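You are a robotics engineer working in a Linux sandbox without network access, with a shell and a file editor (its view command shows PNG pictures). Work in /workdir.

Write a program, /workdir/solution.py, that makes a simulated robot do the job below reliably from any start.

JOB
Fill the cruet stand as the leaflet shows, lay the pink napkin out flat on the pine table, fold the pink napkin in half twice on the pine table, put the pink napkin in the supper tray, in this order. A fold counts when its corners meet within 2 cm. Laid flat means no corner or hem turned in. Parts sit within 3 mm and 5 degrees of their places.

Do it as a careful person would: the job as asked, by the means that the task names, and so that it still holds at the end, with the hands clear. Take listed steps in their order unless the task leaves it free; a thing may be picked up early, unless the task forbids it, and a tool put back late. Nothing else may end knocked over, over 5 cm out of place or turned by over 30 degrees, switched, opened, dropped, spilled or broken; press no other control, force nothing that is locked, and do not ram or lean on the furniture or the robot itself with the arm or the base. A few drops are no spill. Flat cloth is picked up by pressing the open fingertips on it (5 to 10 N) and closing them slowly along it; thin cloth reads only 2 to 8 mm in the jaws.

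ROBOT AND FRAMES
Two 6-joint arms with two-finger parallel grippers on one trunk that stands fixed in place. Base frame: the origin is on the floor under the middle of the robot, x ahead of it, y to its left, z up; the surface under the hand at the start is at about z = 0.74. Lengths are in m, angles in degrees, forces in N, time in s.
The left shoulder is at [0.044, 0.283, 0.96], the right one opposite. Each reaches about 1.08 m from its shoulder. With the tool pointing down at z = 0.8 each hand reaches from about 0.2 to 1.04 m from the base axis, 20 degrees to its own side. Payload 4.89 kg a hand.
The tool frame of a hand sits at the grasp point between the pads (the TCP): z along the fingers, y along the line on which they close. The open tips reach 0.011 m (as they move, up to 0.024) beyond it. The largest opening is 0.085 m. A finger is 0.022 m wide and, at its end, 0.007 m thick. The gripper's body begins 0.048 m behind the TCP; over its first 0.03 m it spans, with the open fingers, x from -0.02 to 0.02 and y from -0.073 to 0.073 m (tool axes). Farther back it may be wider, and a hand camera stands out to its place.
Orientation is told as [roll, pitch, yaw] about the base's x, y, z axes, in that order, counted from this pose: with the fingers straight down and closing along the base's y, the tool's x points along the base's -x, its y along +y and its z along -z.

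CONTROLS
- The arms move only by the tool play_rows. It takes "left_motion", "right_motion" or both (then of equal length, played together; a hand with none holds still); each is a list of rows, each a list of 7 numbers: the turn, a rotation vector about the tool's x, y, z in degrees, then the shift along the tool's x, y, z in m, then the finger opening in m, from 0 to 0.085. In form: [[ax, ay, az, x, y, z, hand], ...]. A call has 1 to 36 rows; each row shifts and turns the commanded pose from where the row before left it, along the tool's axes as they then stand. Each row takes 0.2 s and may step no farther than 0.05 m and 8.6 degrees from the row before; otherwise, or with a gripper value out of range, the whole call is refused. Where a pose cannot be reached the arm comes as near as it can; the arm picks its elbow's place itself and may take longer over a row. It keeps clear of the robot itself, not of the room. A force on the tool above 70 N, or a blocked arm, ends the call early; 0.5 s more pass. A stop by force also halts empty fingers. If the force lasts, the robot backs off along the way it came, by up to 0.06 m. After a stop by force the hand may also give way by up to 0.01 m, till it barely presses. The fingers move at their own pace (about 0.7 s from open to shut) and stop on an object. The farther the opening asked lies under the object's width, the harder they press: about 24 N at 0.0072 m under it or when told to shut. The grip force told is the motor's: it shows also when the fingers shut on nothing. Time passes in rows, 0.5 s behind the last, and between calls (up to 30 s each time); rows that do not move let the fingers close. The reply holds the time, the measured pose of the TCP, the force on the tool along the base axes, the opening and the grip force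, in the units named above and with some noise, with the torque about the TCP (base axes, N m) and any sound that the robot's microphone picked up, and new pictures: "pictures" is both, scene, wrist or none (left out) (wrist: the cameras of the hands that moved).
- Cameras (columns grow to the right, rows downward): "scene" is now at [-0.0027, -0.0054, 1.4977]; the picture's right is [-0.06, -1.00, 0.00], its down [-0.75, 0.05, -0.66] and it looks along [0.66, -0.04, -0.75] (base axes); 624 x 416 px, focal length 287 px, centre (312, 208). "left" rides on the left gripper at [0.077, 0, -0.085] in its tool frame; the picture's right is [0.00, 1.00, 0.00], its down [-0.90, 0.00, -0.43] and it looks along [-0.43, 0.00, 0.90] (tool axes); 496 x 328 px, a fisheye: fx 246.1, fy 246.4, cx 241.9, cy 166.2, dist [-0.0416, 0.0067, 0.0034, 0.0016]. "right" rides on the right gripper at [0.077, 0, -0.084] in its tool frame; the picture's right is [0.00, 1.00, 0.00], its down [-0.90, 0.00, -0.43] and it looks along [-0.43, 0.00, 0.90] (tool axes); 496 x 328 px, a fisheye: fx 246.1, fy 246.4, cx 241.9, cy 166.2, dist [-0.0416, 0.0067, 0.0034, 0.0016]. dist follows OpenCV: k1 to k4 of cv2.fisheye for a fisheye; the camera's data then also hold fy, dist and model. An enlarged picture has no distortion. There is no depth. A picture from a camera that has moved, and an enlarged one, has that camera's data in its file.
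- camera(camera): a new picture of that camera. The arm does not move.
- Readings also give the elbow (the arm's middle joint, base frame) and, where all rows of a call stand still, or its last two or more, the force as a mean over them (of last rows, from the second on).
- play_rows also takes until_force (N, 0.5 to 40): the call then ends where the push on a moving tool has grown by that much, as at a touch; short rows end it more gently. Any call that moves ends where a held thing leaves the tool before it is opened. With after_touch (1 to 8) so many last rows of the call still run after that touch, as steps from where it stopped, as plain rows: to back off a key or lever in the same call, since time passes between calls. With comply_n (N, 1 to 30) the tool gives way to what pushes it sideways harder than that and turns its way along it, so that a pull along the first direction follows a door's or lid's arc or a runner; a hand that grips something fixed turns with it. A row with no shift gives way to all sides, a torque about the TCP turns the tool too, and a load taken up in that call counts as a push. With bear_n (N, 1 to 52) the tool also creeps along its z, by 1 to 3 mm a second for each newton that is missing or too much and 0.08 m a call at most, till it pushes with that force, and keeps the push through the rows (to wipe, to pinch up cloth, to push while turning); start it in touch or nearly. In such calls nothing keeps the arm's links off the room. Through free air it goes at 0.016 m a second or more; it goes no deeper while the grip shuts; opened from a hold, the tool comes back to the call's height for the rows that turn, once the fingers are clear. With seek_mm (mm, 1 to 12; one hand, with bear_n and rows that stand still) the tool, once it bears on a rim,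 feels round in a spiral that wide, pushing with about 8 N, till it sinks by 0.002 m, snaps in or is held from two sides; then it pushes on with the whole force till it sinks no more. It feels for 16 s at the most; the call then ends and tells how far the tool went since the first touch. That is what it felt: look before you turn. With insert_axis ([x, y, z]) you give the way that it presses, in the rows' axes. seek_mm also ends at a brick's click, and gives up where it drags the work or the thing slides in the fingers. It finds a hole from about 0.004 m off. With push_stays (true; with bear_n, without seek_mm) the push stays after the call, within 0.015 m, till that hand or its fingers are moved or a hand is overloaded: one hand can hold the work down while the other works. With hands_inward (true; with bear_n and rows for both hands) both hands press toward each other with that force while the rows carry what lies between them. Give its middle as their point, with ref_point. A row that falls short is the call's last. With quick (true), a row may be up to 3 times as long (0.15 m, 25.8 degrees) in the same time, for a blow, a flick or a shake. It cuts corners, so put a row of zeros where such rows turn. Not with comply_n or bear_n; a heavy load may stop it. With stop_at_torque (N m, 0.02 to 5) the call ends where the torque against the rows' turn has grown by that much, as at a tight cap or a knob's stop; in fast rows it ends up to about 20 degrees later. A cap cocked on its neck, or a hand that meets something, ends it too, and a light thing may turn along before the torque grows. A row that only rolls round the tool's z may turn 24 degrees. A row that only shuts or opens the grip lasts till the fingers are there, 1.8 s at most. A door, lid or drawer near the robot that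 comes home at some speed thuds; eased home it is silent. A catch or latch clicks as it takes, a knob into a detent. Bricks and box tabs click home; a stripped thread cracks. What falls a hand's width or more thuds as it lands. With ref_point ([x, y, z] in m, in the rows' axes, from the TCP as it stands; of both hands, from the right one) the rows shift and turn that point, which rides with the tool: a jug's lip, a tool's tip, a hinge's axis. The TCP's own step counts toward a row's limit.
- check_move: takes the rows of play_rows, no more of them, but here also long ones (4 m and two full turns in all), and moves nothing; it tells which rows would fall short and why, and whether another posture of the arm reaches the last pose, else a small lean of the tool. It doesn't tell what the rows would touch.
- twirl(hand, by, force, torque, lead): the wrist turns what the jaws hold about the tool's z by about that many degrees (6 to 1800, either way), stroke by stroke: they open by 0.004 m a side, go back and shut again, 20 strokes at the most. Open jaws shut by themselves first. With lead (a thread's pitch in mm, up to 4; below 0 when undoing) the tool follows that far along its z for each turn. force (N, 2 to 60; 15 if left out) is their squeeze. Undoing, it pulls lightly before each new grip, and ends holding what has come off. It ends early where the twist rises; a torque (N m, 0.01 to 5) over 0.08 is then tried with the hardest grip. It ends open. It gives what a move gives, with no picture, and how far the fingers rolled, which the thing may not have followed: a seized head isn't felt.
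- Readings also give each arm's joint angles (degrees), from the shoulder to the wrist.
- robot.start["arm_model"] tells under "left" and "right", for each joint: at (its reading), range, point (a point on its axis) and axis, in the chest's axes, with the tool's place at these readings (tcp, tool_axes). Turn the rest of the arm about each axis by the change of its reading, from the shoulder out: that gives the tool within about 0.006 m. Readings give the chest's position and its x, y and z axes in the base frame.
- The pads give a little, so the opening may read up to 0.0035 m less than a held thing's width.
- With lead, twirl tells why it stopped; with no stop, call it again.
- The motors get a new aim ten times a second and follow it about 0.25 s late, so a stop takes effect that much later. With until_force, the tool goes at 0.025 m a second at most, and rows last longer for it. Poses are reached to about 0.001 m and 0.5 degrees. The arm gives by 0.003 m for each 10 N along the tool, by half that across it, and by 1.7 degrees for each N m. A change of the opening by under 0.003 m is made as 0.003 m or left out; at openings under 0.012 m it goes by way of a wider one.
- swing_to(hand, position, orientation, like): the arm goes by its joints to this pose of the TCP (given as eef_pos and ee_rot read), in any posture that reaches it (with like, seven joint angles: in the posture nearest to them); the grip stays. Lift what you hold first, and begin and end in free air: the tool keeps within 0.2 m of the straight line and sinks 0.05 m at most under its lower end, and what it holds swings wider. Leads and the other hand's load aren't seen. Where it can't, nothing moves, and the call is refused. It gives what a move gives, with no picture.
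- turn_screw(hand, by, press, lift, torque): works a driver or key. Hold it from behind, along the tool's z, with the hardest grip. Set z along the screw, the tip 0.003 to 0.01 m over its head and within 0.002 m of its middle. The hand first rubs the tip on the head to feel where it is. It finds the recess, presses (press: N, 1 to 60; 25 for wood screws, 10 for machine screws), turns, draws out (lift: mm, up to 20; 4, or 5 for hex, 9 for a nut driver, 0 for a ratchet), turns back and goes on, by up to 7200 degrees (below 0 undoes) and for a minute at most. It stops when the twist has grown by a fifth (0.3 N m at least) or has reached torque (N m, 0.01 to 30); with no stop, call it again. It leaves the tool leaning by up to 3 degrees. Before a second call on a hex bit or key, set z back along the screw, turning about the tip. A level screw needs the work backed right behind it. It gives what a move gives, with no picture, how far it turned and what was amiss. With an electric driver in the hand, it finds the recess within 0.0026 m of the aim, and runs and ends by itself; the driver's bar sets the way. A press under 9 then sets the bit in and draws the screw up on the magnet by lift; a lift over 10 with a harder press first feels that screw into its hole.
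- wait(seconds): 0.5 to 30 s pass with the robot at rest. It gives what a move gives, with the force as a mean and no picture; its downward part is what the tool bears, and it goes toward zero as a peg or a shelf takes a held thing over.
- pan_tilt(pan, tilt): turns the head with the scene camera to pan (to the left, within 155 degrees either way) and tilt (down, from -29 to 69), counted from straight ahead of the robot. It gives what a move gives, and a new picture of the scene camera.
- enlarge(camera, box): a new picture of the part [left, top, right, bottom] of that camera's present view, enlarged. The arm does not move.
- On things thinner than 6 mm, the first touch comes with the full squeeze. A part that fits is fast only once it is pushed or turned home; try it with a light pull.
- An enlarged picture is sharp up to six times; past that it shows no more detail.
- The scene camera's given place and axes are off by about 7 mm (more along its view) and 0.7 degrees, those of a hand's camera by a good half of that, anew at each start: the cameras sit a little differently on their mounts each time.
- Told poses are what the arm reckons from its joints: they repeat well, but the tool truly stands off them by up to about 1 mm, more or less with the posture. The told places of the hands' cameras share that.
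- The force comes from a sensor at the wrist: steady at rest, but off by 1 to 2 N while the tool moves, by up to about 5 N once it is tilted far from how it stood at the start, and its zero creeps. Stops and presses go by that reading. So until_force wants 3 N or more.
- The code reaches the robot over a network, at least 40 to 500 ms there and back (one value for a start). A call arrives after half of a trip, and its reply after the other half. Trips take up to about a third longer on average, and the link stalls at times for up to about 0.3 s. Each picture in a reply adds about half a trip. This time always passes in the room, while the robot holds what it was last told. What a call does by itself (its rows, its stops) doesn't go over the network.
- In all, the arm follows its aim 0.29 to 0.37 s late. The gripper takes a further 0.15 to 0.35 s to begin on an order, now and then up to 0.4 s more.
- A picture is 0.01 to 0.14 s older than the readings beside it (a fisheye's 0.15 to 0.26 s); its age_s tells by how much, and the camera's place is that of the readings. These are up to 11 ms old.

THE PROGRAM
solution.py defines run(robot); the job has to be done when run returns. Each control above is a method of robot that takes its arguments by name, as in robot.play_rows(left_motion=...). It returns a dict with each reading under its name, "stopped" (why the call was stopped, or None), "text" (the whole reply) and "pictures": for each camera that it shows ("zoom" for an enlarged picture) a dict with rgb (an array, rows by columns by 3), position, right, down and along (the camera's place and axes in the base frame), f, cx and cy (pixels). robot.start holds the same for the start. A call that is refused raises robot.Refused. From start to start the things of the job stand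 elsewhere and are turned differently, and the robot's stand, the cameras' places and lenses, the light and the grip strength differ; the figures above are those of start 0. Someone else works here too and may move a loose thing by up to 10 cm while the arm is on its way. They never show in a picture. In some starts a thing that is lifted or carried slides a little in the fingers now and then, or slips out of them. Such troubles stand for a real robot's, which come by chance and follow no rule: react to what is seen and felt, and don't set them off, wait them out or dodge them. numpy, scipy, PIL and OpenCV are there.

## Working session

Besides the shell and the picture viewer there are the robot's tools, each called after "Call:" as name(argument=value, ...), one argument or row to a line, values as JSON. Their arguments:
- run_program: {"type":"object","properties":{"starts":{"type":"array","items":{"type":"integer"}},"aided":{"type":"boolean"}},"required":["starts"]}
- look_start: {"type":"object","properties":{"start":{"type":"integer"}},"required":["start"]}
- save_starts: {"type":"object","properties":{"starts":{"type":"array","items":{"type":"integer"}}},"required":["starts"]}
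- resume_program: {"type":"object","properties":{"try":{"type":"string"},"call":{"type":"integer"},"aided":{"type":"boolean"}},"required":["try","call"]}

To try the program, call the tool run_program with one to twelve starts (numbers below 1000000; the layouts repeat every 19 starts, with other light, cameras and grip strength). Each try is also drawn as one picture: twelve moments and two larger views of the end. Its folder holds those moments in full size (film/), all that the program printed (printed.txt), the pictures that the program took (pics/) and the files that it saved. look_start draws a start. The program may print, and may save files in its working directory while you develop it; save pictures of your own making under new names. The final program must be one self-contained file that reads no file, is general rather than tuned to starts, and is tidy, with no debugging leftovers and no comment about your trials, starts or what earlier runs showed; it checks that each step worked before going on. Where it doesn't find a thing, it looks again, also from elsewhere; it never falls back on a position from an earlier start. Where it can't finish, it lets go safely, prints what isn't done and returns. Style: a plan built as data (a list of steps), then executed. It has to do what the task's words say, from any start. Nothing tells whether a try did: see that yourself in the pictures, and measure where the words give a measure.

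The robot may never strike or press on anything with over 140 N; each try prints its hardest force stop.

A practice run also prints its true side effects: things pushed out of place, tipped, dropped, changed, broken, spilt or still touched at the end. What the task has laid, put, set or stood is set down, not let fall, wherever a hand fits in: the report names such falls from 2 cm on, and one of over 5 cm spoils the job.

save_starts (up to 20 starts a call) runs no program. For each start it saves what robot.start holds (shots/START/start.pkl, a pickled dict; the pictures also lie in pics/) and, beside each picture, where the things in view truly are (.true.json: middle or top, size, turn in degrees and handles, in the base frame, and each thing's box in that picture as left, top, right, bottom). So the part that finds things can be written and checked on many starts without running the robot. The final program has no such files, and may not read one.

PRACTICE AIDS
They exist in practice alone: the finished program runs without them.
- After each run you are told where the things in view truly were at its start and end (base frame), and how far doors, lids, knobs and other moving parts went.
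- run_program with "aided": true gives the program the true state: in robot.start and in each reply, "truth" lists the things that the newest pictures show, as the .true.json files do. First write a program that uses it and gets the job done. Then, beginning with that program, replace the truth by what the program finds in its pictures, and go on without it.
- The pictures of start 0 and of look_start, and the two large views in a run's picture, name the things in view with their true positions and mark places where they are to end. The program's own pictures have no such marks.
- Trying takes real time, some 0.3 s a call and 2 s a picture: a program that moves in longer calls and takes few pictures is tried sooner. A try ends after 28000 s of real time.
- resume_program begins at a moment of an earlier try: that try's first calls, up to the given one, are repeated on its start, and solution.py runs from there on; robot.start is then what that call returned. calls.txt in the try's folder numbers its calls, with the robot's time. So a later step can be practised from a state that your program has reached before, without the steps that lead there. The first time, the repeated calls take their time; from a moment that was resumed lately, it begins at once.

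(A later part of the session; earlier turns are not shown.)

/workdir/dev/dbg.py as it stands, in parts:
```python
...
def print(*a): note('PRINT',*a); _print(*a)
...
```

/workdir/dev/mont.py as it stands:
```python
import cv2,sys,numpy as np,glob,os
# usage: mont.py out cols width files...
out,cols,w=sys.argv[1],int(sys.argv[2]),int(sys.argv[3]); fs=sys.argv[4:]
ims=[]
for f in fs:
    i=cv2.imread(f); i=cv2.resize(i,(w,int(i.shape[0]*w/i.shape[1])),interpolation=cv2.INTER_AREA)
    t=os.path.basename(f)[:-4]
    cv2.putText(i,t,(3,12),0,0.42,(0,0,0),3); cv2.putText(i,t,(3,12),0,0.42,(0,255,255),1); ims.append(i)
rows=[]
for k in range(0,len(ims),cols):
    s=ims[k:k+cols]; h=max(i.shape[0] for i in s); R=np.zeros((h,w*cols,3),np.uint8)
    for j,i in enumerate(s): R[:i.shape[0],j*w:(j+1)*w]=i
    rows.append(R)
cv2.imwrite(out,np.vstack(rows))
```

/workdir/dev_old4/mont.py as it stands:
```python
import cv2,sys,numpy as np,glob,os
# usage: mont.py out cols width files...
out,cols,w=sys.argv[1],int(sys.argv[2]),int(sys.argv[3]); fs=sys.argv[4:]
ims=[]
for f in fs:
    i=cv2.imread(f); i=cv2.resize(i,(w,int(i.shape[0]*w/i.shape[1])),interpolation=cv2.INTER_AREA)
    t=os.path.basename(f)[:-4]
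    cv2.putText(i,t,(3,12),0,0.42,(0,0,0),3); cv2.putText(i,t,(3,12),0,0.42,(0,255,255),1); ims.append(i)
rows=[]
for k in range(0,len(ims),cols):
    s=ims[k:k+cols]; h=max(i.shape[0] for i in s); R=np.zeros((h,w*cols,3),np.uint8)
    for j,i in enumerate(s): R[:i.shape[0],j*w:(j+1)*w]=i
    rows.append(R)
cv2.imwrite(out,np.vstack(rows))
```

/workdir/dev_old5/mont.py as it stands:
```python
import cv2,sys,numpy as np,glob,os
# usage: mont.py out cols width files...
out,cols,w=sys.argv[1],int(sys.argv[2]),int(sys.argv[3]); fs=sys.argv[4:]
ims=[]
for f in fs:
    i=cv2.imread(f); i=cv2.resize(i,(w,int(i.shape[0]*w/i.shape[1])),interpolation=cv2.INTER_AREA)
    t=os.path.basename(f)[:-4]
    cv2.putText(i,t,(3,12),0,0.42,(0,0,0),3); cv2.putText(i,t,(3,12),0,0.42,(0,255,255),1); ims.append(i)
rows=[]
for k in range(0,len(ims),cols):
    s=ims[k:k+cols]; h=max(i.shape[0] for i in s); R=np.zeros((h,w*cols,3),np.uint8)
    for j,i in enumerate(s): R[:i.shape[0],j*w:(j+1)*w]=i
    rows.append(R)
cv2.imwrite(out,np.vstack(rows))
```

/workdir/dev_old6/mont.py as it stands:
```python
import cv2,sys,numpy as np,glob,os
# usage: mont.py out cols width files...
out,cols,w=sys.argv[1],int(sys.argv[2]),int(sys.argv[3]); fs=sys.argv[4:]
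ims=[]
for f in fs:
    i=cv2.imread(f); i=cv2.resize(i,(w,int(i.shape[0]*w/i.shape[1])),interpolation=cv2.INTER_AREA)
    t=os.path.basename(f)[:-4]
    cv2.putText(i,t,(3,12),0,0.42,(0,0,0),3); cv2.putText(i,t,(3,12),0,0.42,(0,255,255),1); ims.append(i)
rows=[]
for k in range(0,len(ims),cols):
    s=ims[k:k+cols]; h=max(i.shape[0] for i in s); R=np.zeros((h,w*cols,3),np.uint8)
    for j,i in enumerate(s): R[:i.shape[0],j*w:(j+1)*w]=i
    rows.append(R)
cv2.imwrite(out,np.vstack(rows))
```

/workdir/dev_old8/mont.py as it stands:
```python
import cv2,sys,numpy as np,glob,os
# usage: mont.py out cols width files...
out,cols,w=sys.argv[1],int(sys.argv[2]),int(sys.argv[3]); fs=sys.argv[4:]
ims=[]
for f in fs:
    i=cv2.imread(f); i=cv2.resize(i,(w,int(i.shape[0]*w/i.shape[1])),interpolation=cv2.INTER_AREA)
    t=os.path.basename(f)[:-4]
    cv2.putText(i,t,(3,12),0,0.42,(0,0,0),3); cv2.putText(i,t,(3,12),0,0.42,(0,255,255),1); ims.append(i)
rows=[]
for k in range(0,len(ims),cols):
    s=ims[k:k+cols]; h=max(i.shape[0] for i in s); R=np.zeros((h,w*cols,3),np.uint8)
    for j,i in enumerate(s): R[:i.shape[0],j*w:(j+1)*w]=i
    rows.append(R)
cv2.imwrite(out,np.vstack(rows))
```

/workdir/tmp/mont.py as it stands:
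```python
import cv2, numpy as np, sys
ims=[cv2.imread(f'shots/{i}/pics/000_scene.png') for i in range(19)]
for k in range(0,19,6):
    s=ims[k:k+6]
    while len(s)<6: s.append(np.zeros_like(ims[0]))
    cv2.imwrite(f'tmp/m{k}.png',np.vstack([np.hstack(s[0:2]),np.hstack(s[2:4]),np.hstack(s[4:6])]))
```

Call:
run_program(
  starts=[219,226,227,228,229,230,231,232,233,234,235,236],
  aided=false,
)

```text
start 219: the program ran to its end; ended at 793 s after 458 calls; force stops 0; side effects: none; picture: runs/070_start219/film.png
truly, at the start (base frame, m): cruet stand middle [0.786, 0.172, 0.779], turned -93.0 degrees; salt pot middle [0.529, 0.266, 0.773], turned 67.0 degrees; pepper pot middle [0.682, 0.272, 0.773], turned 39.0 degrees; vinegar bottle middle [0.487, 0.14, 0.789], turned -157.0 degrees; oil bottle middle [0.584, 0.035, 0.789], turned 106.0 degrees; mustard pot middle [0.519, 0.354, 0.761], turned -43.0 degrees; mustard lid middle [0.499, 0.064, 0.753], turned -114.0 degrees; pink napkin middle [0.618, -0.11, 0.759], its own corners [[0.664, -0.044, 0.741], [0.677, -0.149, 0.741], [0.505, -0.168, 0.741], [0.518, -0.013, 0.741]], 29% lying open; pine table top [0.75, -0.07, 0.74], turned -90.0 degrees; supper tray top [0.736, -0.369, 0.744], turned -69.0 degrees; supper tray middle [0.736, -0.369, 0.749], turned -69.0 degrees; cruet leaflet middle [0.985, 0.164, 0.873], turned -91.0 degrees
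truly, at the end (base frame, m): cruet stand middle [0.786, 0.172, 0.779], turned -93.0 degrees; salt pot middle [0.787, 0.269, 0.781], turned 67.0 degrees; pepper pot middle [0.785, 0.226, 0.781], turned -30.0 degrees; vinegar bottle middle [0.782, 0.177, 0.797], turned -157.0 degrees; oil bottle middle [0.78, 0.126, 0.797], turned 156.0 degrees; mustard pot middle [0.778, 0.076, 0.769], turned 7.0 degrees; mustard lid middle [0.778, 0.076, 0.796], turned -35.0 degrees; pink napkin middle [0.74, -0.363, 0.747], its own corners [[0.643, -0.327, 0.745], [0.646, -0.324, 0.75], [0.64, -0.329, 0.749], [0.645, -0.329, 0.746]], 26% lying open; pine table top [0.75, -0.07, 0.74], turned -90.0 degrees; supper tray top [0.737, -0.367, 0.744], turned -69.0 degrees
A try to lay the napkin out flat failed: the napkin's corner is not where it was.
The job is done.

start 226: the program ran to its end; ended at 672 s after 398 calls; force stops 0; side effects: none; picture: runs/070_start226/film.png
truly, at the start (base frame, m): cruet stand middle [0.754, 0.205, 0.779], turned 78.0 degrees; salt pot middle [0.53, 0.46, 0.773], turned -42.0 degrees; pepper pot middle [0.639, 0.284, 0.773], turned -81.0 degrees; vinegar bottle middle [0.536, 0.204, 0.789], turned -83.0 degrees; oil bottle middle [0.534, 0.378, 0.789], turned -144.0 degrees; mustard pot middle [0.449, 0.233, 0.761], turned -104.0 degrees; mustard lid middle [0.788, 0.406, 0.753], turned 5.0 degrees; pink napkin middle [0.576, -0.026, 0.759], its own corners [[0.611, 0.08, 0.741], [0.649, -0.048, 0.741], [0.505, -0.125, 0.741], [0.445, 0.018, 0.741]], 30% lying open; pine table top [0.75, 0.03, 0.74], turned -90.0 degrees; supper tray top [0.664, -0.343, 0.744], turned -89.0 degrees; supper tray middle [0.664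, -0.343, 0.749], turned -89.0 degrees
truly, at the end (base frame, m): cruet stand middle [0.754, 0.204, 0.779], turned 78.0 degrees; salt pot middle [0.736, 0.108, 0.781], turned 95.0 degrees; pepper pot middle [0.745, 0.153, 0.781], turned -161.0 degrees; vinegar bottle middle [0.755, 0.198, 0.797], turned -93.0 degrees; oil bottle middle [0.766, 0.247, 0.797], turned -103.0 degrees; mustard pot middle [0.776, 0.297, 0.769], turned -65.0 degrees; mustard lid middle [0.777, 0.298, 0.796], turned 77.0 degrees; pink napkin middle [0.662, -0.354, 0.746], its own corners [[0.583, -0.285, 0.745], [0.588, -0.282, 0.745], [0.59, -0.288, 0.757], [0.584, -0.296, 0.749]], 26% lying open; pine table top [0.75, 0.03, 0.74], turned -90.0 degrees; supper tray top [0.664, -0.357, 0.744], turned -89.0 degrees
A try to set the salt pot in its place in the cruet stand failed: stopped in row 5 (left hand): the held thing left the tool; the commanded pose is now the measured one.
The job is done.

start 227: the program ran to its end; ended at 555 s after 327 calls; force stops 0; side effects: none; picture: runs/070_start227/film.png
truly, at the start (base frame, m): cruet stand middle [0.808, 0.457, 0.779], turned 102.0 degrees; salt pot middle [0.701, 0.538, 0.773], turned -94.0 degrees; pepper pot middle [0.917, 0.312, 0.773], turned 61.0 degrees; vinegar bottle middle [0.749, 0.208, 0.789], turned 133.0 degrees; oil bottle middle [0.544, 0.444, 0.789], turned 173.0 degrees; mustard pot middle [0.62, 0.491, 0.761], turned 141.0 degrees; mustard lid middle [0.659, 0.393, 0.753], turned 117.0 degrees; pink napkin middle [0.75, -0.007, 0.758], its own corners [[0.78, 0.066, 0.741], [0.82, -0.047, 0.741], [0.669, -0.109, 0.741], [0.615, 0.026, 0.742]], 29% lying open; pine table top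 [0.85, 0.03, 0.74], turned -90.0 degrees; supper tray top [0.854, -0.25, 0.744], turned -67.0 degrees; supper tray middle [0.854, -0.25, 0.749], turned -67.0 degrees
truly, at the end (base frame, m): cruet stand middle [0.808, 0.457, 0.779], turned 102.0 degrees; salt pot middle [0.831, 0.362, 0.781], turned -94.0 degrees; pepper pot middle [0.821, 0.405, 0.781], turned 12.0 degrees; vinegar bottle middle [0.812, 0.452, 0.797], turned 143.0 degrees; oil bottle middle [0.802, 0.501, 0.797], turned -128.0 degrees; mustard pot middle [0.791, 0.55, 0.769], turned 101.0 degrees; mustard lid middle [0.791, 0.55, 0.796], turned 47.0 degrees; pink napkin middle [0.859, -0.256, 0.747], its own corners [[0.765, -0.214, 0.753], [0.765, -0.21, 0.745], [0.767, -0.21, 0.746], [0.77, -0.211, 0.752]], 26% lying open; pine table top [0.85, 0.03, 0.74], turned -90.0 degrees; supper tray top [0.854, -0.25, 0.744], turned -67.0 degrees
The job is done.

start 228: the program ran to its end; ended at 936 s after 522 calls; force stops 0; side effects: none; picture: runs/070_start228/film.png
truly, at the start (base frame, m): cruet stand middle [0.801, 0.15, 0.779], turned 98.0 degrees; salt pot middle [0.519, 0.144, 0.773], turned 45.0 degrees; pepper pot middle [0.678, 0.044, 0.773], turned 111.0 degrees; vinegar bottle middle [0.547, 0.269, 0.789], turned -36.0 degrees; oil bottle middle [0.704, 0.301, 0.789], turned 66.0 degrees; mustard pot middle [0.623, 0.156, 0.761], turned -88.0 degrees; mustard lid middle [0.73, 0.394, 0.753], turned -131.0 degrees; pink napkin middle [0.659, -0.098, 0.757], its own corners [[0.669, 0.0, 0.741], [0.736, -0.101, 0.741], [0.603, -0.222, 0.741], [0.529, -0.084, 0.741]], 27% lying open; pine table top [0.8, -0.07, 0.74], turned -90.0 degrees; supper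 tray top [0.721, -0.388, 0.744], turned -106.0 degrees; supper tray middle [0.721, -0.388, 0.749], turned -106.0 degrees; cruet leaflet middle [1.0, 0.098, 0.873], turned -87.0 degrees
truly, at the end (base frame, m): cruet stand middle [0.801, 0.15, 0.779], turned 98.0 degrees; salt pot middle [0.818, 0.052, 0.781], turned 45.0 degrees; pepper pot middle [0.811, 0.098, 0.781], turned 131.0 degrees; vinegar bottle middle [0.804, 0.144, 0.797], turned -36.0 degrees; oil bottle middle [0.796, 0.194, 0.797], turned 126.0 degrees; mustard pot middle [0.792, 0.244, 0.769], turned -138.0 degrees; mustard lid middle [0.792, 0.244, 0.796], turned 149.0 degrees; pink napkin middle [0.589, -0.163, 0.741], its own corners [[0.746, -0.239, 0.741], [0.432, -0.239, 0.735], [0.43, -0.237, 0.744], [0.743, -0.237, 0.742]], 50% lying open; pine table top [0.8, -0.07, 0.74], turned -90.0 degrees; supper tray top [0.722, -0.439, 0.744], turned -106.0 degrees
A try to fold the napkin in half again failed: the napkin does not hang over the table's edge.
A try to fold the napkin in half again failed: the hands cannot get under the table's edge.
A try to fold the napkin in half again failed: the hands cannot get under the table's edge.
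A try to fold the napkin in half again failed: the hands cannot get under the table's edge.
A try to fold the napkin in half again failed: the hands cannot get under the table's edge.
A try to fold the napkin in half again failed: the hands cannot get under the table's edge.
A try to fold the napkin in half again failed: the hands cannot get under the table's edge.
A try to fold the napkin in half again failed: the hands cannot get under the table's edge.
Could not tidy up: the tray has not followed the fingers.
Not done: fold the napkin in half again; turn the napkin's open corner to the table's edge; put the tray back, if it was moved aside; put the napkin in the tray.

start 229: the program ran to its end; ended at 638 s after 382 calls; force stops 0; side effects: none; picture: runs/070_start229/film.png
truly, at the start (base frame, m): cruet stand middle [0.809, 0.396, 0.779], turned -73.0 degrees; salt pot middle [0.82, 0.2, 0.773], turned -47.0 degrees; pepper pot middle [0.661, 0.102, 0.773], turned 53.0 degrees; vinegar bottle middle [0.523, 0.191, 0.789], turned -33.0 degrees; oil bottle middle [0.55, 0.1, 0.789], turned 84.0 degrees; mustard pot middle [0.515, 0.275, 0.761], turned -31.0 degrees; mustard lid middle [0.729, 0.181, 0.753], turned -131.0 degrees; pink napkin middle [0.683, -0.03, 0.759], its own corners [[0.666, 0.043, 0.741], [0.752, -0.042, 0.741], [0.634, -0.139, 0.741], [0.548, -0.072, 0.741]], 26% lying open; pine table top [0.8, -0.02, 0.74], turned -90.0 degrees; supper tray top [0.634, -0.378, 0.744], turned -89.0 degrees; supper tray middle [0.634, -0.378, 0.749], turned -89.0 degrees; cruet leaflet middle [1.04, 0.147, 0.873], turned -89.0 degrees
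truly, at the end (base frame, m): cruet stand middle [0.809, 0.396, 0.779], turned -73.0 degrees; salt pot middle [0.776, 0.489, 0.781], turned -47.0 degrees; pepper pot middle [0.789, 0.446, 0.781], turned 73.0 degrees; vinegar bottle middle [0.805, 0.399, 0.797], turned -22.0 degrees; oil bottle middle [0.819, 0.351, 0.797], turned 59.0 degrees; mustard pot middle [0.834, 0.303, 0.769], turned -72.0 degrees; mustard lid middle [0.833, 0.303, 0.796], turned 159.0 degrees; pink napkin middle [0.637, -0.375, 0.747], its own corners [[0.561, -0.306, 0.751], [0.559, -0.301, 0.745], [0.565, -0.306, 0.752], [0.566, -0.31, 0.75]], 27% lying open; pine table top [0.8, -0.02, 0.74], turned -90.0 degrees; supper tray top [0.634, -0.378, 0.744], turned -89.0 degrees
A try to set the oil bottle in its place in the cruet stand failed: stopped in row 5 (left hand): the held thing left the tool; the commanded pose is now the measured one.
The job is done.

start 230: the program ran to its end; ended at 584 s after 334 calls; force stops 0; side effects: none; picture: runs/070_start230/film.png
truly, at the start (base frame, m): cruet stand middle [0.713, 0.416, 0.779], turned 89.0 degrees; salt pot middle [0.601, 0.253, 0.773], turned -48.0 degrees; pepper pot middle [0.54, 0.557, 0.773], turned -32.0 degrees; vinegar bottle middle [0.464, 0.532, 0.789], turned -45.0 degrees; oil bottle middle [0.411, 0.429, 0.789], turned -55.0 degrees; mustard pot middle [0.421, 0.288, 0.761], turned 2.0 degrees; mustard lid middle [0.605, 0.428, 0.753], turned -136.0 degrees; pink napkin middle [0.521, 0.106, 0.76], its own corners [[0.561, 0.167, 0.741], [0.575, 0.04, 0.743], [0.431, 0.024, 0.741], [0.403, 0.149, 0.741]], 25% lying open; pine table top [0.7, 0.08, 0.74], turned -90.0 degrees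; supper tray top [0.681, -0.297, 0.744], turned -73.0 degrees; supper tray middle [0.681, -0.297, 0.749], turned -73.0 degrees; cruet leaflet middle [0.944, 0.25, 0.873], turned -90.0 degrees
truly, at the end (base frame, m): cruet stand middle [0.713, 0.416, 0.779], turned 89.0 degrees; salt pot middle [0.713, 0.317, 0.781], turned -48.0 degrees; pepper pot middle [0.713, 0.362, 0.781], turned -102.0 degrees; vinegar bottle middle [0.715, 0.41, 0.797], turned -45.0 degrees; oil bottle middle [0.717, 0.461, 0.797], turned -4.0 degrees; mustard pot middle [0.717, 0.512, 0.769], turned -58.0 degrees; mustard lid middle [0.717, 0.512, 0.796], turned -56.0 degrees; pink napkin middle [0.678, -0.296, 0.747], its own corners [[0.588, -0.246, 0.75], [0.589, -0.24, 0.745], [0.589, -0.239, 0.746], [0.59, -0.244, 0.749]], 27% lying open; pine table top [0.7, 0.08, 0.74], turned -90.0 degrees; supper tray top [0.681, -0.297, 0.744], turned -73.0 degrees
The job is done.

start 231: the program ran to its end; ended at 666 s after 388 calls; force stops 0; side effects: none; picture: runs/070_start231/film.png
truly, at the start (base frame, m): cruet stand middle [0.678, 0.244, 0.779], turned -39.0 degrees; salt pot middle [0.854, 0.368, 0.773], turned -83.0 degrees; pepper pot middle [0.689, 0.415, 0.773], turned 114.0 degrees; vinegar bottle middle [0.779, 0.458, 0.789], turned 138.0 degrees; oil bottle middle [0.543, 0.389, 0.789], turned -88.0 degrees; mustard pot middle [0.508, 0.248, 0.761], turned -17.0 degrees; mustard lid middle [0.604, 0.484, 0.753], turned 15.0 degrees; pink napkin middle [0.675, -0.011, 0.758], its own corners [[0.689, 0.091, 0.741], [0.753, -0.003, 0.741], [0.625, -0.128, 0.741], [0.542, -0.002, 0.741]], 27% lying open; pine table top [0.8, 0.03, 0.74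], turned -90.0 degrees; supper tray top [0.765, -0.349, 0.744], turned -72.0 degrees
truly, at the end (base frame, m): cruet stand middle [0.677, 0.244, 0.779], turned -40.0 degrees; salt pot middle [0.598, 0.304, 0.781], turned -83.0 degrees; pepper pot middle [0.633, 0.275, 0.781], turned 94.0 degrees; vinegar bottle middle [0.671, 0.244, 0.797], turned -174.0 degrees; oil bottle middle [0.709, 0.213, 0.797], turned -91.0 degrees; mustard pot middle [0.748, 0.181, 0.769], turned -17.0 degrees; mustard lid middle [0.748, 0.181, 0.796], turned -26.0 degrees; pink napkin middle [0.764, -0.346, 0.747], its own corners [[0.672, -0.299, 0.747], [0.693, -0.317, 0.747], [0.677, -0.3, 0.747], [0.669, -0.299, 0.745]], 26% lying open; pine table top [0.8, 0.03, 0.74], turned -90.0 degrees; supper tray top [0.765, -0.349, 0.744], turned -72.0 degrees
A try to set the oil bottle in its place in the cruet stand failed: the oil bottle does not go into its place.
The job is done.

start 232: the program ran to its end; ended at 831 s after 404 calls; force stops 0; side effects: none; picture: runs/070_start232/film.png
truly, at the start (base frame, m): cruet stand middle [0.784, 0.389, 0.779], turned -109.0 degrees; salt pot middle [0.591, 0.169, 0.773], turned -102.0 degrees; pepper pot middle [0.583, 0.302, 0.773], turned 34.0 degrees; vinegar bottle middle [0.543, 0.388, 0.789], turned -69.0 degrees; oil bottle middle [0.605, 0.377, 0.789], turned 178.0 degrees; mustard pot middle [0.623, 0.569, 0.761], turned 112.0 degrees; mustard lid middle [0.455, 0.445, 0.753], turned -162.0 degrees; pink napkin middle [0.556, 0.035, 0.76], its own corners [[0.59, 0.12, 0.741], [0.626, 0.009, 0.741], [0.524, -0.072, 0.741], [0.423, 0.09, 0.741]], 30% lying open; pine table top [0.75, 0.03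, 0.74], turned -90.0 degrees; supper tray top [0.707, -0.247, 0.744], turned -99.0 degrees; supper tray middle [0.707, -0.247, 0.749], turned -99.0 degrees
truly, at the end (base frame, m): cruet stand middle [0.784, 0.389, 0.779], turned -109.0 degrees; salt pot middle [0.814, 0.482, 0.781], turned -32.0 degrees; pepper pot middle [0.799, 0.438, 0.781], turned -117.0 degrees; vinegar bottle middle [0.783, 0.393, 0.797], turned -79.0 degrees; oil bottle middle [0.767, 0.346, 0.797], turned -156.0 degrees; mustard pot middle [0.75, 0.298, 0.769], turned 151.0 degrees; mustard lid middle [0.751, 0.298, 0.796], turned -98.0 degrees; pink napkin middle [0.702, -0.252, 0.747], its own corners [[0.642, -0.165, 0.748], [0.653, -0.162, 0.746], [0.649, -0.164, 0.745], [0.641, -0.173, 0.752]], 26% lying open; pine table top [0.75, 0.03, 0.74], turned -90.0 degrees; supper tray top [0.707, -0.247, 0.744], turned -99.0 degrees
A try to fold the napkin in half failed: the napkin's end is doubled in the fingers.
The job is done.

start 233: the program ran to its end; ended at 930 s after 568 calls; force stops 0; side effects: none; picture: runs/070_start233/film.png
truly, at the start (base frame, m): cruet stand middle [0.718, 0.204, 0.779], turned -103.0 degrees; salt pot middle [0.527, 0.038, 0.773], turned -116.0 degrees; pepper pot middle [0.402, 0.215, 0.773], turned -14.0 degrees; vinegar bottle middle [0.544, 0.418, 0.789], turned 176.0 degrees; oil bottle middle [0.737, 0.413, 0.789], turned -83.0 degrees; mustard pot middle [0.598, 0.203, 0.761], turned -162.0 degrees; mustard lid middle [0.48, 0.257, 0.753], turned 9.0 degrees; pink napkin middle [0.533, -0.117, 0.757], its own corners [[0.555, -0.04, 0.741], [0.612, -0.12, 0.741], [0.482, -0.241, 0.741], [0.393, -0.102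, 0.741]], 28% lying open; pine table top [0.7, -0.07, 0.74], turned -90.0 degrees; supper tray top [0.573, -0.447, 0.744], turned -95.0 degrees; supper tray middle [0.573, -0.447, 0.749], turned -95.0 degrees
truly, at the end (base frame, m): cruet stand middle [0.718, 0.204, 0.779], turned -103.0 degrees; salt pot middle [0.736, 0.3, 0.781], turned -116.0 degrees; pepper pot middle [0.727, 0.257, 0.781], turned -94.0 degrees; vinegar bottle middle [0.717, 0.21, 0.797], turned 165.0 degrees; oil bottle middle [0.705, 0.161, 0.797], turned -44.0 degrees; mustard pot middle [0.694, 0.111, 0.769], turned -122.0 degrees; mustard lid middle [0.694, 0.111, 0.796], turned 79.0 degrees; pink napkin middle [0.578, -0.439, 0.747], its own corners [[0.502, -0.369, 0.745], [0.517, -0.366, 0.747], [0.516, -0.362, 0.747], [0.504, -0.362, 0.745]], 26% lying open; pine table top [0.7, -0.07, 0.74], turned -90.0 degrees; supper tray top [0.573, -0.447, 0.744], turned -95.0 degrees; supper tray middle [0.573, -0.447, 0.749], turned -95.0 degrees
A try to fold the napkin in half again failed: the left hand fell short.
A try to fold the napkin in half again failed: the left hand fell short.
A try to fold the napkin in half again failed: a corner of the fold is turned in.
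The job is done.

start 234: the program ran to its end; ended at 589 s after 347 calls; force stops 0; side effects: none; picture: runs/070_start234/film.png
truly, at the start (base frame, m): cruet stand middle [0.635, 0.605, 0.779], turned -177.0 degrees; salt pot middle [0.622, 0.341, 0.773], turned 23.0 degrees; pepper pot middle [0.533, 0.337, 0.773], turned -124.0 degrees; vinegar bottle middle [0.748, 0.352, 0.789], turned -137.0 degrees; oil bottle middle [0.49, 0.405, 0.789], turned -150.0 degrees; mustard pot middle [0.595, 0.198, 0.761], turned -23.0 degrees; mustard lid middle [0.804, 0.514, 0.753], turned 21.0 degrees; pink napkin middle [0.563, 0.046, 0.757], its own corners [[0.566, 0.133, 0.741], [0.643, 0.051, 0.741], [0.529, -0.07, 0.741], [0.421, 0.07, 0.741]], 31% lying open; pine table top [0.75, 0.08, 0.74], turned -90.0 degrees; supper tray top [0.627, -0.288, 0.744], turned -67.0 degrees; supper tray middle [0.627, -0.288, 0.749], turned -67.0 degrees
truly, at the end (base frame, m): cruet stand middle [0.635, 0.605, 0.779], turned -177.0 degrees; salt pot middle [0.732, 0.613, 0.781], turned 23.0 degrees; pepper pot middle [0.687, 0.61, 0.781], turned -94.0 degrees; vinegar bottle middle [0.639, 0.608, 0.797], turned 144.0 degrees; oil bottle middle [0.589, 0.606, 0.797], turned -180.0 degrees; mustard pot middle [0.538, 0.603, 0.769], turned -82.0 degrees; mustard lid middle [0.538, 0.603, 0.796], turned 21.0 degrees; pink napkin middle [0.626, -0.292, 0.748], its own corners [[0.534, -0.246, 0.747], [0.533, -0.249, 0.747], [0.531, -0.25, 0.746], [0.534, -0.253, 0.753]], 26% lying open; pine table top [0.75, 0.08, 0.74], turned -90.0 degrees; supper tray top [0.627, -0.288, 0.744], turned -67.0 degrees
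The job is done.

start 235: the program ran to its end; ended at 697 s after 336 calls; force stops 0; side effects: none; picture: runs/070_start235/film.png
truly, at the start (base frame, m): cruet stand middle [0.867, 0.292, 0.779], turned -78.0 degrees; salt pot middle [0.699, 0.424, 0.773], turned 141.0 degrees; pepper pot middle [0.724, 0.284, 0.773], turned 6.0 degrees; vinegar bottle middle [0.842, 0.018, 0.789], turned -110.0 degrees; oil bottle middle [0.575, 0.426, 0.789], turned 169.0 degrees; mustard pot middle [0.753, 0.109, 0.761], turned 17.0 degrees; mustard lid middle [0.591, 0.304, 0.753], turned 75.0 degrees; pink napkin middle [0.721, -0.087, 0.758], its own corners [[0.741, 0.001, 0.741], [0.802, -0.091, 0.741], [0.671, -0.199, 0.741], [0.583, -0.063, 0.741]], 28% lying open; pine table top [0.85, -0.07, 0.74], turned -90.0 degrees; supper tray top [0.787, -0.4, 0.744], turned -89.0 degrees; supper tray middle [0.787, -0.4, 0.749], turned -89.0 degrees
truly, at the end (base frame, m): cruet stand middle [0.866, 0.294, 0.779], turned -78.0 degrees; salt pot middle [0.842, 0.388, 0.781], turned 171.0 degrees; pepper pot middle [0.853, 0.346, 0.781], turned -43.0 degrees; vinegar bottle middle [0.862, 0.299, 0.797], turned -102.0 degrees; oil bottle middle [0.871, 0.248, 0.797], turned -131.0 degrees; mustard pot middle [0.881, 0.2, 0.769], turned -20.0 degrees; mustard lid middle [0.88, 0.199, 0.796], turned 5.0 degrees; pink napkin middle [0.794, -0.396, 0.747], its own corners [[0.71, -0.333, 0.745], [0.716, -0.331, 0.747], [0.709, -0.334, 0.747], [0.717, -0.336, 0.746]], 26% lying open; pine table top [0.85, -0.07, 0.74], turned -90.0 degrees; supper tray top [0.787, -0.4, 0.744], turned -89.0 degrees
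The job is done.

start 236: the program ran to its end; ended at 2771 s after 1335 calls; force stops 0; side effects: none; picture: runs/070_start236/film.png
truly, at the start (base frame, m): cruet stand middle [0.857, 0.245, 0.779], turned 88.0 degrees; salt pot middle [0.755, 0.301, 0.773], turned -58.0 degrees; pepper pot middle [0.673, 0.173, 0.773], turned 31.0 degrees; vinegar bottle middle [0.612, 0.318, 0.789], turned -97.0 degrees; oil bottle middle [0.652, 0.05, 0.789], turned 93.0 degrees; mustard pot middle [0.534, 0.359, 0.761], turned 156.0 degrees; mustard lid middle [0.884, 0.067, 0.753], turned 44.0 degrees; pink napkin middle [0.667, -0.105, 0.76], its own corners [[0.669, -0.018, 0.741], [0.739, -0.109, 0.741], [0.617, -0.198, 0.741], [0.544, -0.1, 0.741]], 24% lying open; pine table top [0.8, -0.07, 0.74], turned -90.0 degrees; supper tray top [0.732, -0.38, 0.744], turned -107.0 degrees; supper tray middle [0.732, -0.38, 0.749], turned -107.0 degrees
truly, at the end (base frame, m): cruet stand middle [0.857, 0.245, 0.779], turned 88.0 degrees; salt pot middle [0.856, 0.147, 0.781], turned -58.0 degrees; pepper pot middle [0.858, 0.192, 0.781], turned -42.0 degrees; vinegar bottle middle [0.859, 0.24, 0.797], turned -99.0 degrees; oil bottle middle [0.861, 0.289, 0.797], turned 149.0 degrees; mustard pot middle [0.862, 0.34, 0.769], turned -154.0 degrees; mustard lid middle [0.862, 0.34, 0.796], turned 142.0 degrees; pink napkin middle [0.733, -0.378, 0.749], its own corners [[0.687, -0.283, 0.745], [0.693, -0.286, 0.747], [0.696, -0.286, 0.761], [0.701, -0.303, 0.745]], 26% lying open; pine table top [0.8, -0.07, 0.74], turned -90.0 degrees; supper tray top [0.736, -0.384, 0.744], turned -107.0 degrees
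A try to set the oil bottle in its place in the cruet stand failed: stopped in row 5 (left hand): the held thing left the tool; the commanded pose is now the measured one.
A try to lay the napkin out flat failed: the right hand fell short.
A try to lay the napkin out flat failed: the right hand fell short.
A try to fold the napkin in half failed: the hem droops too much for a finger to lift it.
A try to fold the napkin in half again failed: the napkin's end is doubled in the fingers.
A try to lay the napkin out flat failed: the napkin does not lie flat.
The job is done.
```

```bash
cd /workdir && cat > /tmp/gaps.py <<'E'
import numpy as np, itertools
C={219:[[0.643, -0.327, 0.745], [0.646, -0.324, 0.75], [0.64, -0.329, 0.749], [0.645, -0.329, 0.746]],
226:[[0.583, -0.285, 0.745], [0.588, -0.282, 0.745], [0.59, -0.288, 0.757], [0.584, -0.296, 0.749]],
227:[[0.765, -0.214, 0.753], [0.765, -0.21, 0.745], [0.767, -0.21, 0.746], [0.77, -0.211, 0.752]],
229:[[0.561, -0.306, 0.751], [0.559, -0.301, 0.745], [0.565, -0.306, 0.752], [0.566, -0.31, 0.75]],
230:[[0.588, -0.246, 0.75], [0.589, -0.24, 0.745], [0.589, -0.239, 0.746], [0.59, -0.244, 0.749]],
231:[[0.672, -0.299, 0.747], [0.693, -0.317, 0.747], [0.677, -0.3, 0.747], [0.669, -0.299, 0.745]],
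232:[[0.642, -0.165, 0.748], [0.653, -0.162, 0.746], [0.649, -0.164, 0.745], [0.641, -0.173, 0.752]],
233:[[0.502, -0.369, 0.745], [0.517, -0.366, 0.747], [0.516, -0.362, 0.747], [0.504, -0.362, 0.745]],
234:[[0.534, -0.246, 0.747], [0.533, -0.249, 0.747], [0.531, -0.25, 0.746], [0.534, -0.253, 0.753]],
235:[[0.71, -0.333, 0.745], [0.716, -0.331, 0.747], [0.709, -0.334, 0.747], [0.717, -0.336, 0.746]],
236:[[0.687, -0.283, 0.745], [0.693, -0.286, 0.747], [0.696, -0.286, 0.761], [0.701, -0.303, 0.745]]}
for s,c in C.items():
    c=np.array(c); print(s, round(1000*max(np.linalg.norm(a-b) for a,b in itertools.combinations(c,2)),1))
E
python3 /tmp/gaps.py; cmp solution.py final_v4.py; for s in 219 226 227 228 229 230 231 232 233 234 235 236; do echo $s $(stat -c %y runs/070_start$s/film.png | cut -c12-19); done; for s in 228 231 233; do echo; echo $s; ls runs/070_start$s/pics | grep png | tr '\n' ' ' | sed 's/.png//g' | cut -c600-; done
```

```text
219 7.9
226 15.1
227 8.9
229 12.4
230 8.1
231 30.1
232 17.3
233 15.8
234 9.2
235 8.3
236 24.4
219 00:00:00
226 00:00:00
227 00:00:00
228 00:00:00
229 00:00:00
230 00:00:00
231 00:00:00
232 00:00:00
233 00:00:00
234 00:00:00
235 00:00:00
236 00:00:00

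228
ight 282_left 283_left 284_right 285_right 289_left 290_right 295_left 296_right 298_left 299_right 304_zoom 307_zoom 309_left 310_right 319_left 322_zoom 323_zoom 324_zoom 328_zoom 330_zoom 338_zoom 340_left 341_right 356_zoom 357_zoom 358_zoom 361_zoom 363_zoom 373_zoom 375_left 376_right 391_zoom 392_zoom 393_zoom 396_zoom 398_zoom 407_zoom 409_left 410_right 424_zoom 425_zoom 426_zoom 430_zoom 432_zoom 440_zoom 442_left 443_right 458_zoom 459_zoom 460_zoom 463_zoom 465_zoom 474_zoom 476_left 477_right 491_zoom 492_zoom 493_zoom 496_zoom 498_zoom 507_zoom 509_left 510_right 524_zoom 525_zoom 526_zoom 530_zoom 532_zoom 540_zoom 542_left 543_right 558_zoom 559_zoom 560_zoom 562_zoom 570_zoom 571_zoom 572_zoom 

231
zoom 296_zoom 299_zoom 320_zoom 323_zoom 325_left 326_right 335_left 336_left 337_right 338_right 342_left 343_right 347_left 348_right 350_left 351_right 357_zoom 360_zoom 362_left 363_right 371_left 372_left 373_right 374_right 379_left 380_right 384_left 385_right 387_left 388_right 393_zoom 396_zoom 399_zoom 407_zoom 408_zoom 409_zoom 410_zoom 413_zoom 422_zoom 428_zoom 429_zoom 430_zoom 431_zoom 

233
_right 282_right 287_left 288_right 292_left 293_right 295_left 296_right 302_zoom 305_zoom 307_left 308_right 316_left 317_left 319_right 320_right 324_left 325_right 332_zoom 333_zoom 334_zoom 338_zoom 340_zoom 348_zoom 350_left 351_right 360_left 361_left 362_right 363_right 367_left 368_right 372_left 373_right 375_left 376_right 382_zoom 385_zoom 386_zoom 387_zoom 388_zoom 389_zoom 390_zoom 393_zoom 395_left 408_zoom 410_left 419_zoom 421_right 437_zoom 439_left 452_zoom 454_left 462_zoom 465_right 480_zoom 482_zoom 506_zoom 509_zoom 511_left 512_right 522_left 523_left 524_right 525_right 529_left 530_right 534_left 535_right 537_left 538_right 544_zoom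 547_zoom 549_left 550_right 558_left 559_left 560_right 561_right 565_left 566_right 570_left 571_right 574_left 575_right 580_zoom 583_zoom 585_zoom 593_zoom 594_zoom 595_zoom 596_zoom 599_zoom 608_zoom 614_zoom 615_zoom 616_zoom 617_zoom 
```

```bash
cd /workdir && P=runs/070_start231/pics; Q=runs/070_start228/pics; python3 dev/mont.py tmp/m.png 4 470 $P/323_zoom.png $P/348_right.png $P/357_zoom.png $P/393_zoom.png $P/347_left.png $P/431_zoom.png $Q/319_left.png $Q/328_zoom.png $Q/340_left.png $Q/341_right.png $Q/361_zoom.png $Q/572_zoom.png; sed -n 268,312p runs/070_start228/calls.txt | tr '\n' ';'; echo; grep -n "def reaches" -A16 dev/p3*.py; grep -n "def travel" -A26 dev/p5*.py
```

```text
268 503.6 s play_rows;269 503.9 s enlarge;270 508.2 s play_rows;271 508.5 s camera;272 508.9 s camera;273 510.4 s play_rows;274 512.0 s play_rows;275 514.2 s play_rows;276 519.0 s play_rows;277 520.4 s play_rows;278 520.6 s check_move;279 525.1 s play_rows;280 525.4 s camera;281 527.4 s play_rows;282 532.8 s play_rows;283 533.1 s enlarge;284 533.5 s enlarge;285 534.0 s enlarge;286 537.1 s play_rows;287 540.9 s play_rows;288 541.2 s enlarge;289 546.0 s play_rows;290 546.2 s enlarge;291 548.2 s play_rows;292 549.8 s play_rows;293 552.0 s play_rows;294 553.8 s play_rows;295 555.2 s play_rows;296 556.5 s play_rows;297 560.6 s play_rows;298 560.9 s enlarge;299 565.7 s play_rows;300 566.0 s camera;301 566.4 s camera;302 567.9 s play_rows;303 569.5 s play_rows;304 571.7 s play_rows;305 573.3 s play_rows;306 574.7 s play_rows;307 575.0 s check_move;308 575.2 s check_move;309 575.6 s check_move;310 575.8 s check_move;311 577.4 s play_rows;312 579.0 s play_rows;
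162:    def reaches(self, steps):
163-        """Whether the robot itself finds that the hands can go through these poses together."""
164-        return "every row is in reach" in self.robot.check_move(**self._motions(steps))["text"]
165-
166-    def _play(self, steps, options):
167-        self.reading = self.robot.play_rows(**self._motions(steps), **options)
168-        self.aim.update(steps[-1])
169-        stopped = self.reading["stopped"]
170-        for hand in steps[0]:
171-            short = distance(self.pose(hand).position, self.aim[hand].position) > 0.012
172-            if short and not stopped and "bear_n" not in options:
173-                stopped = f"the {hand} hand fell short"
174-        if stopped or "bear_n" in options:
175-            self.take_bearings(steps[0])
176-        return stopped
177-
178-    def take_bearings(self, hands):
137:    def travel(self, goals, load=0.0):
138-        self.rig.go(self.routes(goals, load), rest=2)
139-        self.rig.take_bearings(goals)
140-
141-    def lift_hands(self, hands):
142-        """Raise the hands over all that stands on the table but the leaflet, and turn the fingers straight down."""
143-        poses = {hand: Pose(at_height(aim.position, max(aim.position[2] - TABLE_Z, 0.16)), tool_axes(yaw_of(aim.axes)))
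144-                 for hand, aim in self.rig.aim.items()}
145-        self.rig.move({hand: [self.rig.off_the_wall(hand, poses[hand])] for hand in hands})
146-
147-    def park(self, hands=HANDS):
148-        """Take the hands out of the scene camera's view of the table."""
149-        poses = {hand: self.rig.off_the_wall(hand, Pose(np.array([0.4, 0.54 * SIDE[hand], 1.1]), tool_axes())) for hand in hands}
150-        away = [hand for hand in hands if distance(self.rig.pose(hand).position, poses[hand].position) > 0.02]
151-        if away:
152-            self.lift_hands(away)
153-            self.travel({hand: poses[hand] for hand in away})
154-
155-    def find_table(self):
156-        self.park()
157-        for pan, tilt in ((None, None), (0, 46), (0, 35), (20, 46), (-20, 46)):
158-            if pan is not None:
159-                self.rig.turn_head(pan, tilt)
160-            view = self.rig.picture("scene")
161-            self.table = find_table(view)
162-            if self.table and view.shows(at_height(self.table.corners(TABLE_HALF), 0.0), 8).all():
163-                break
```

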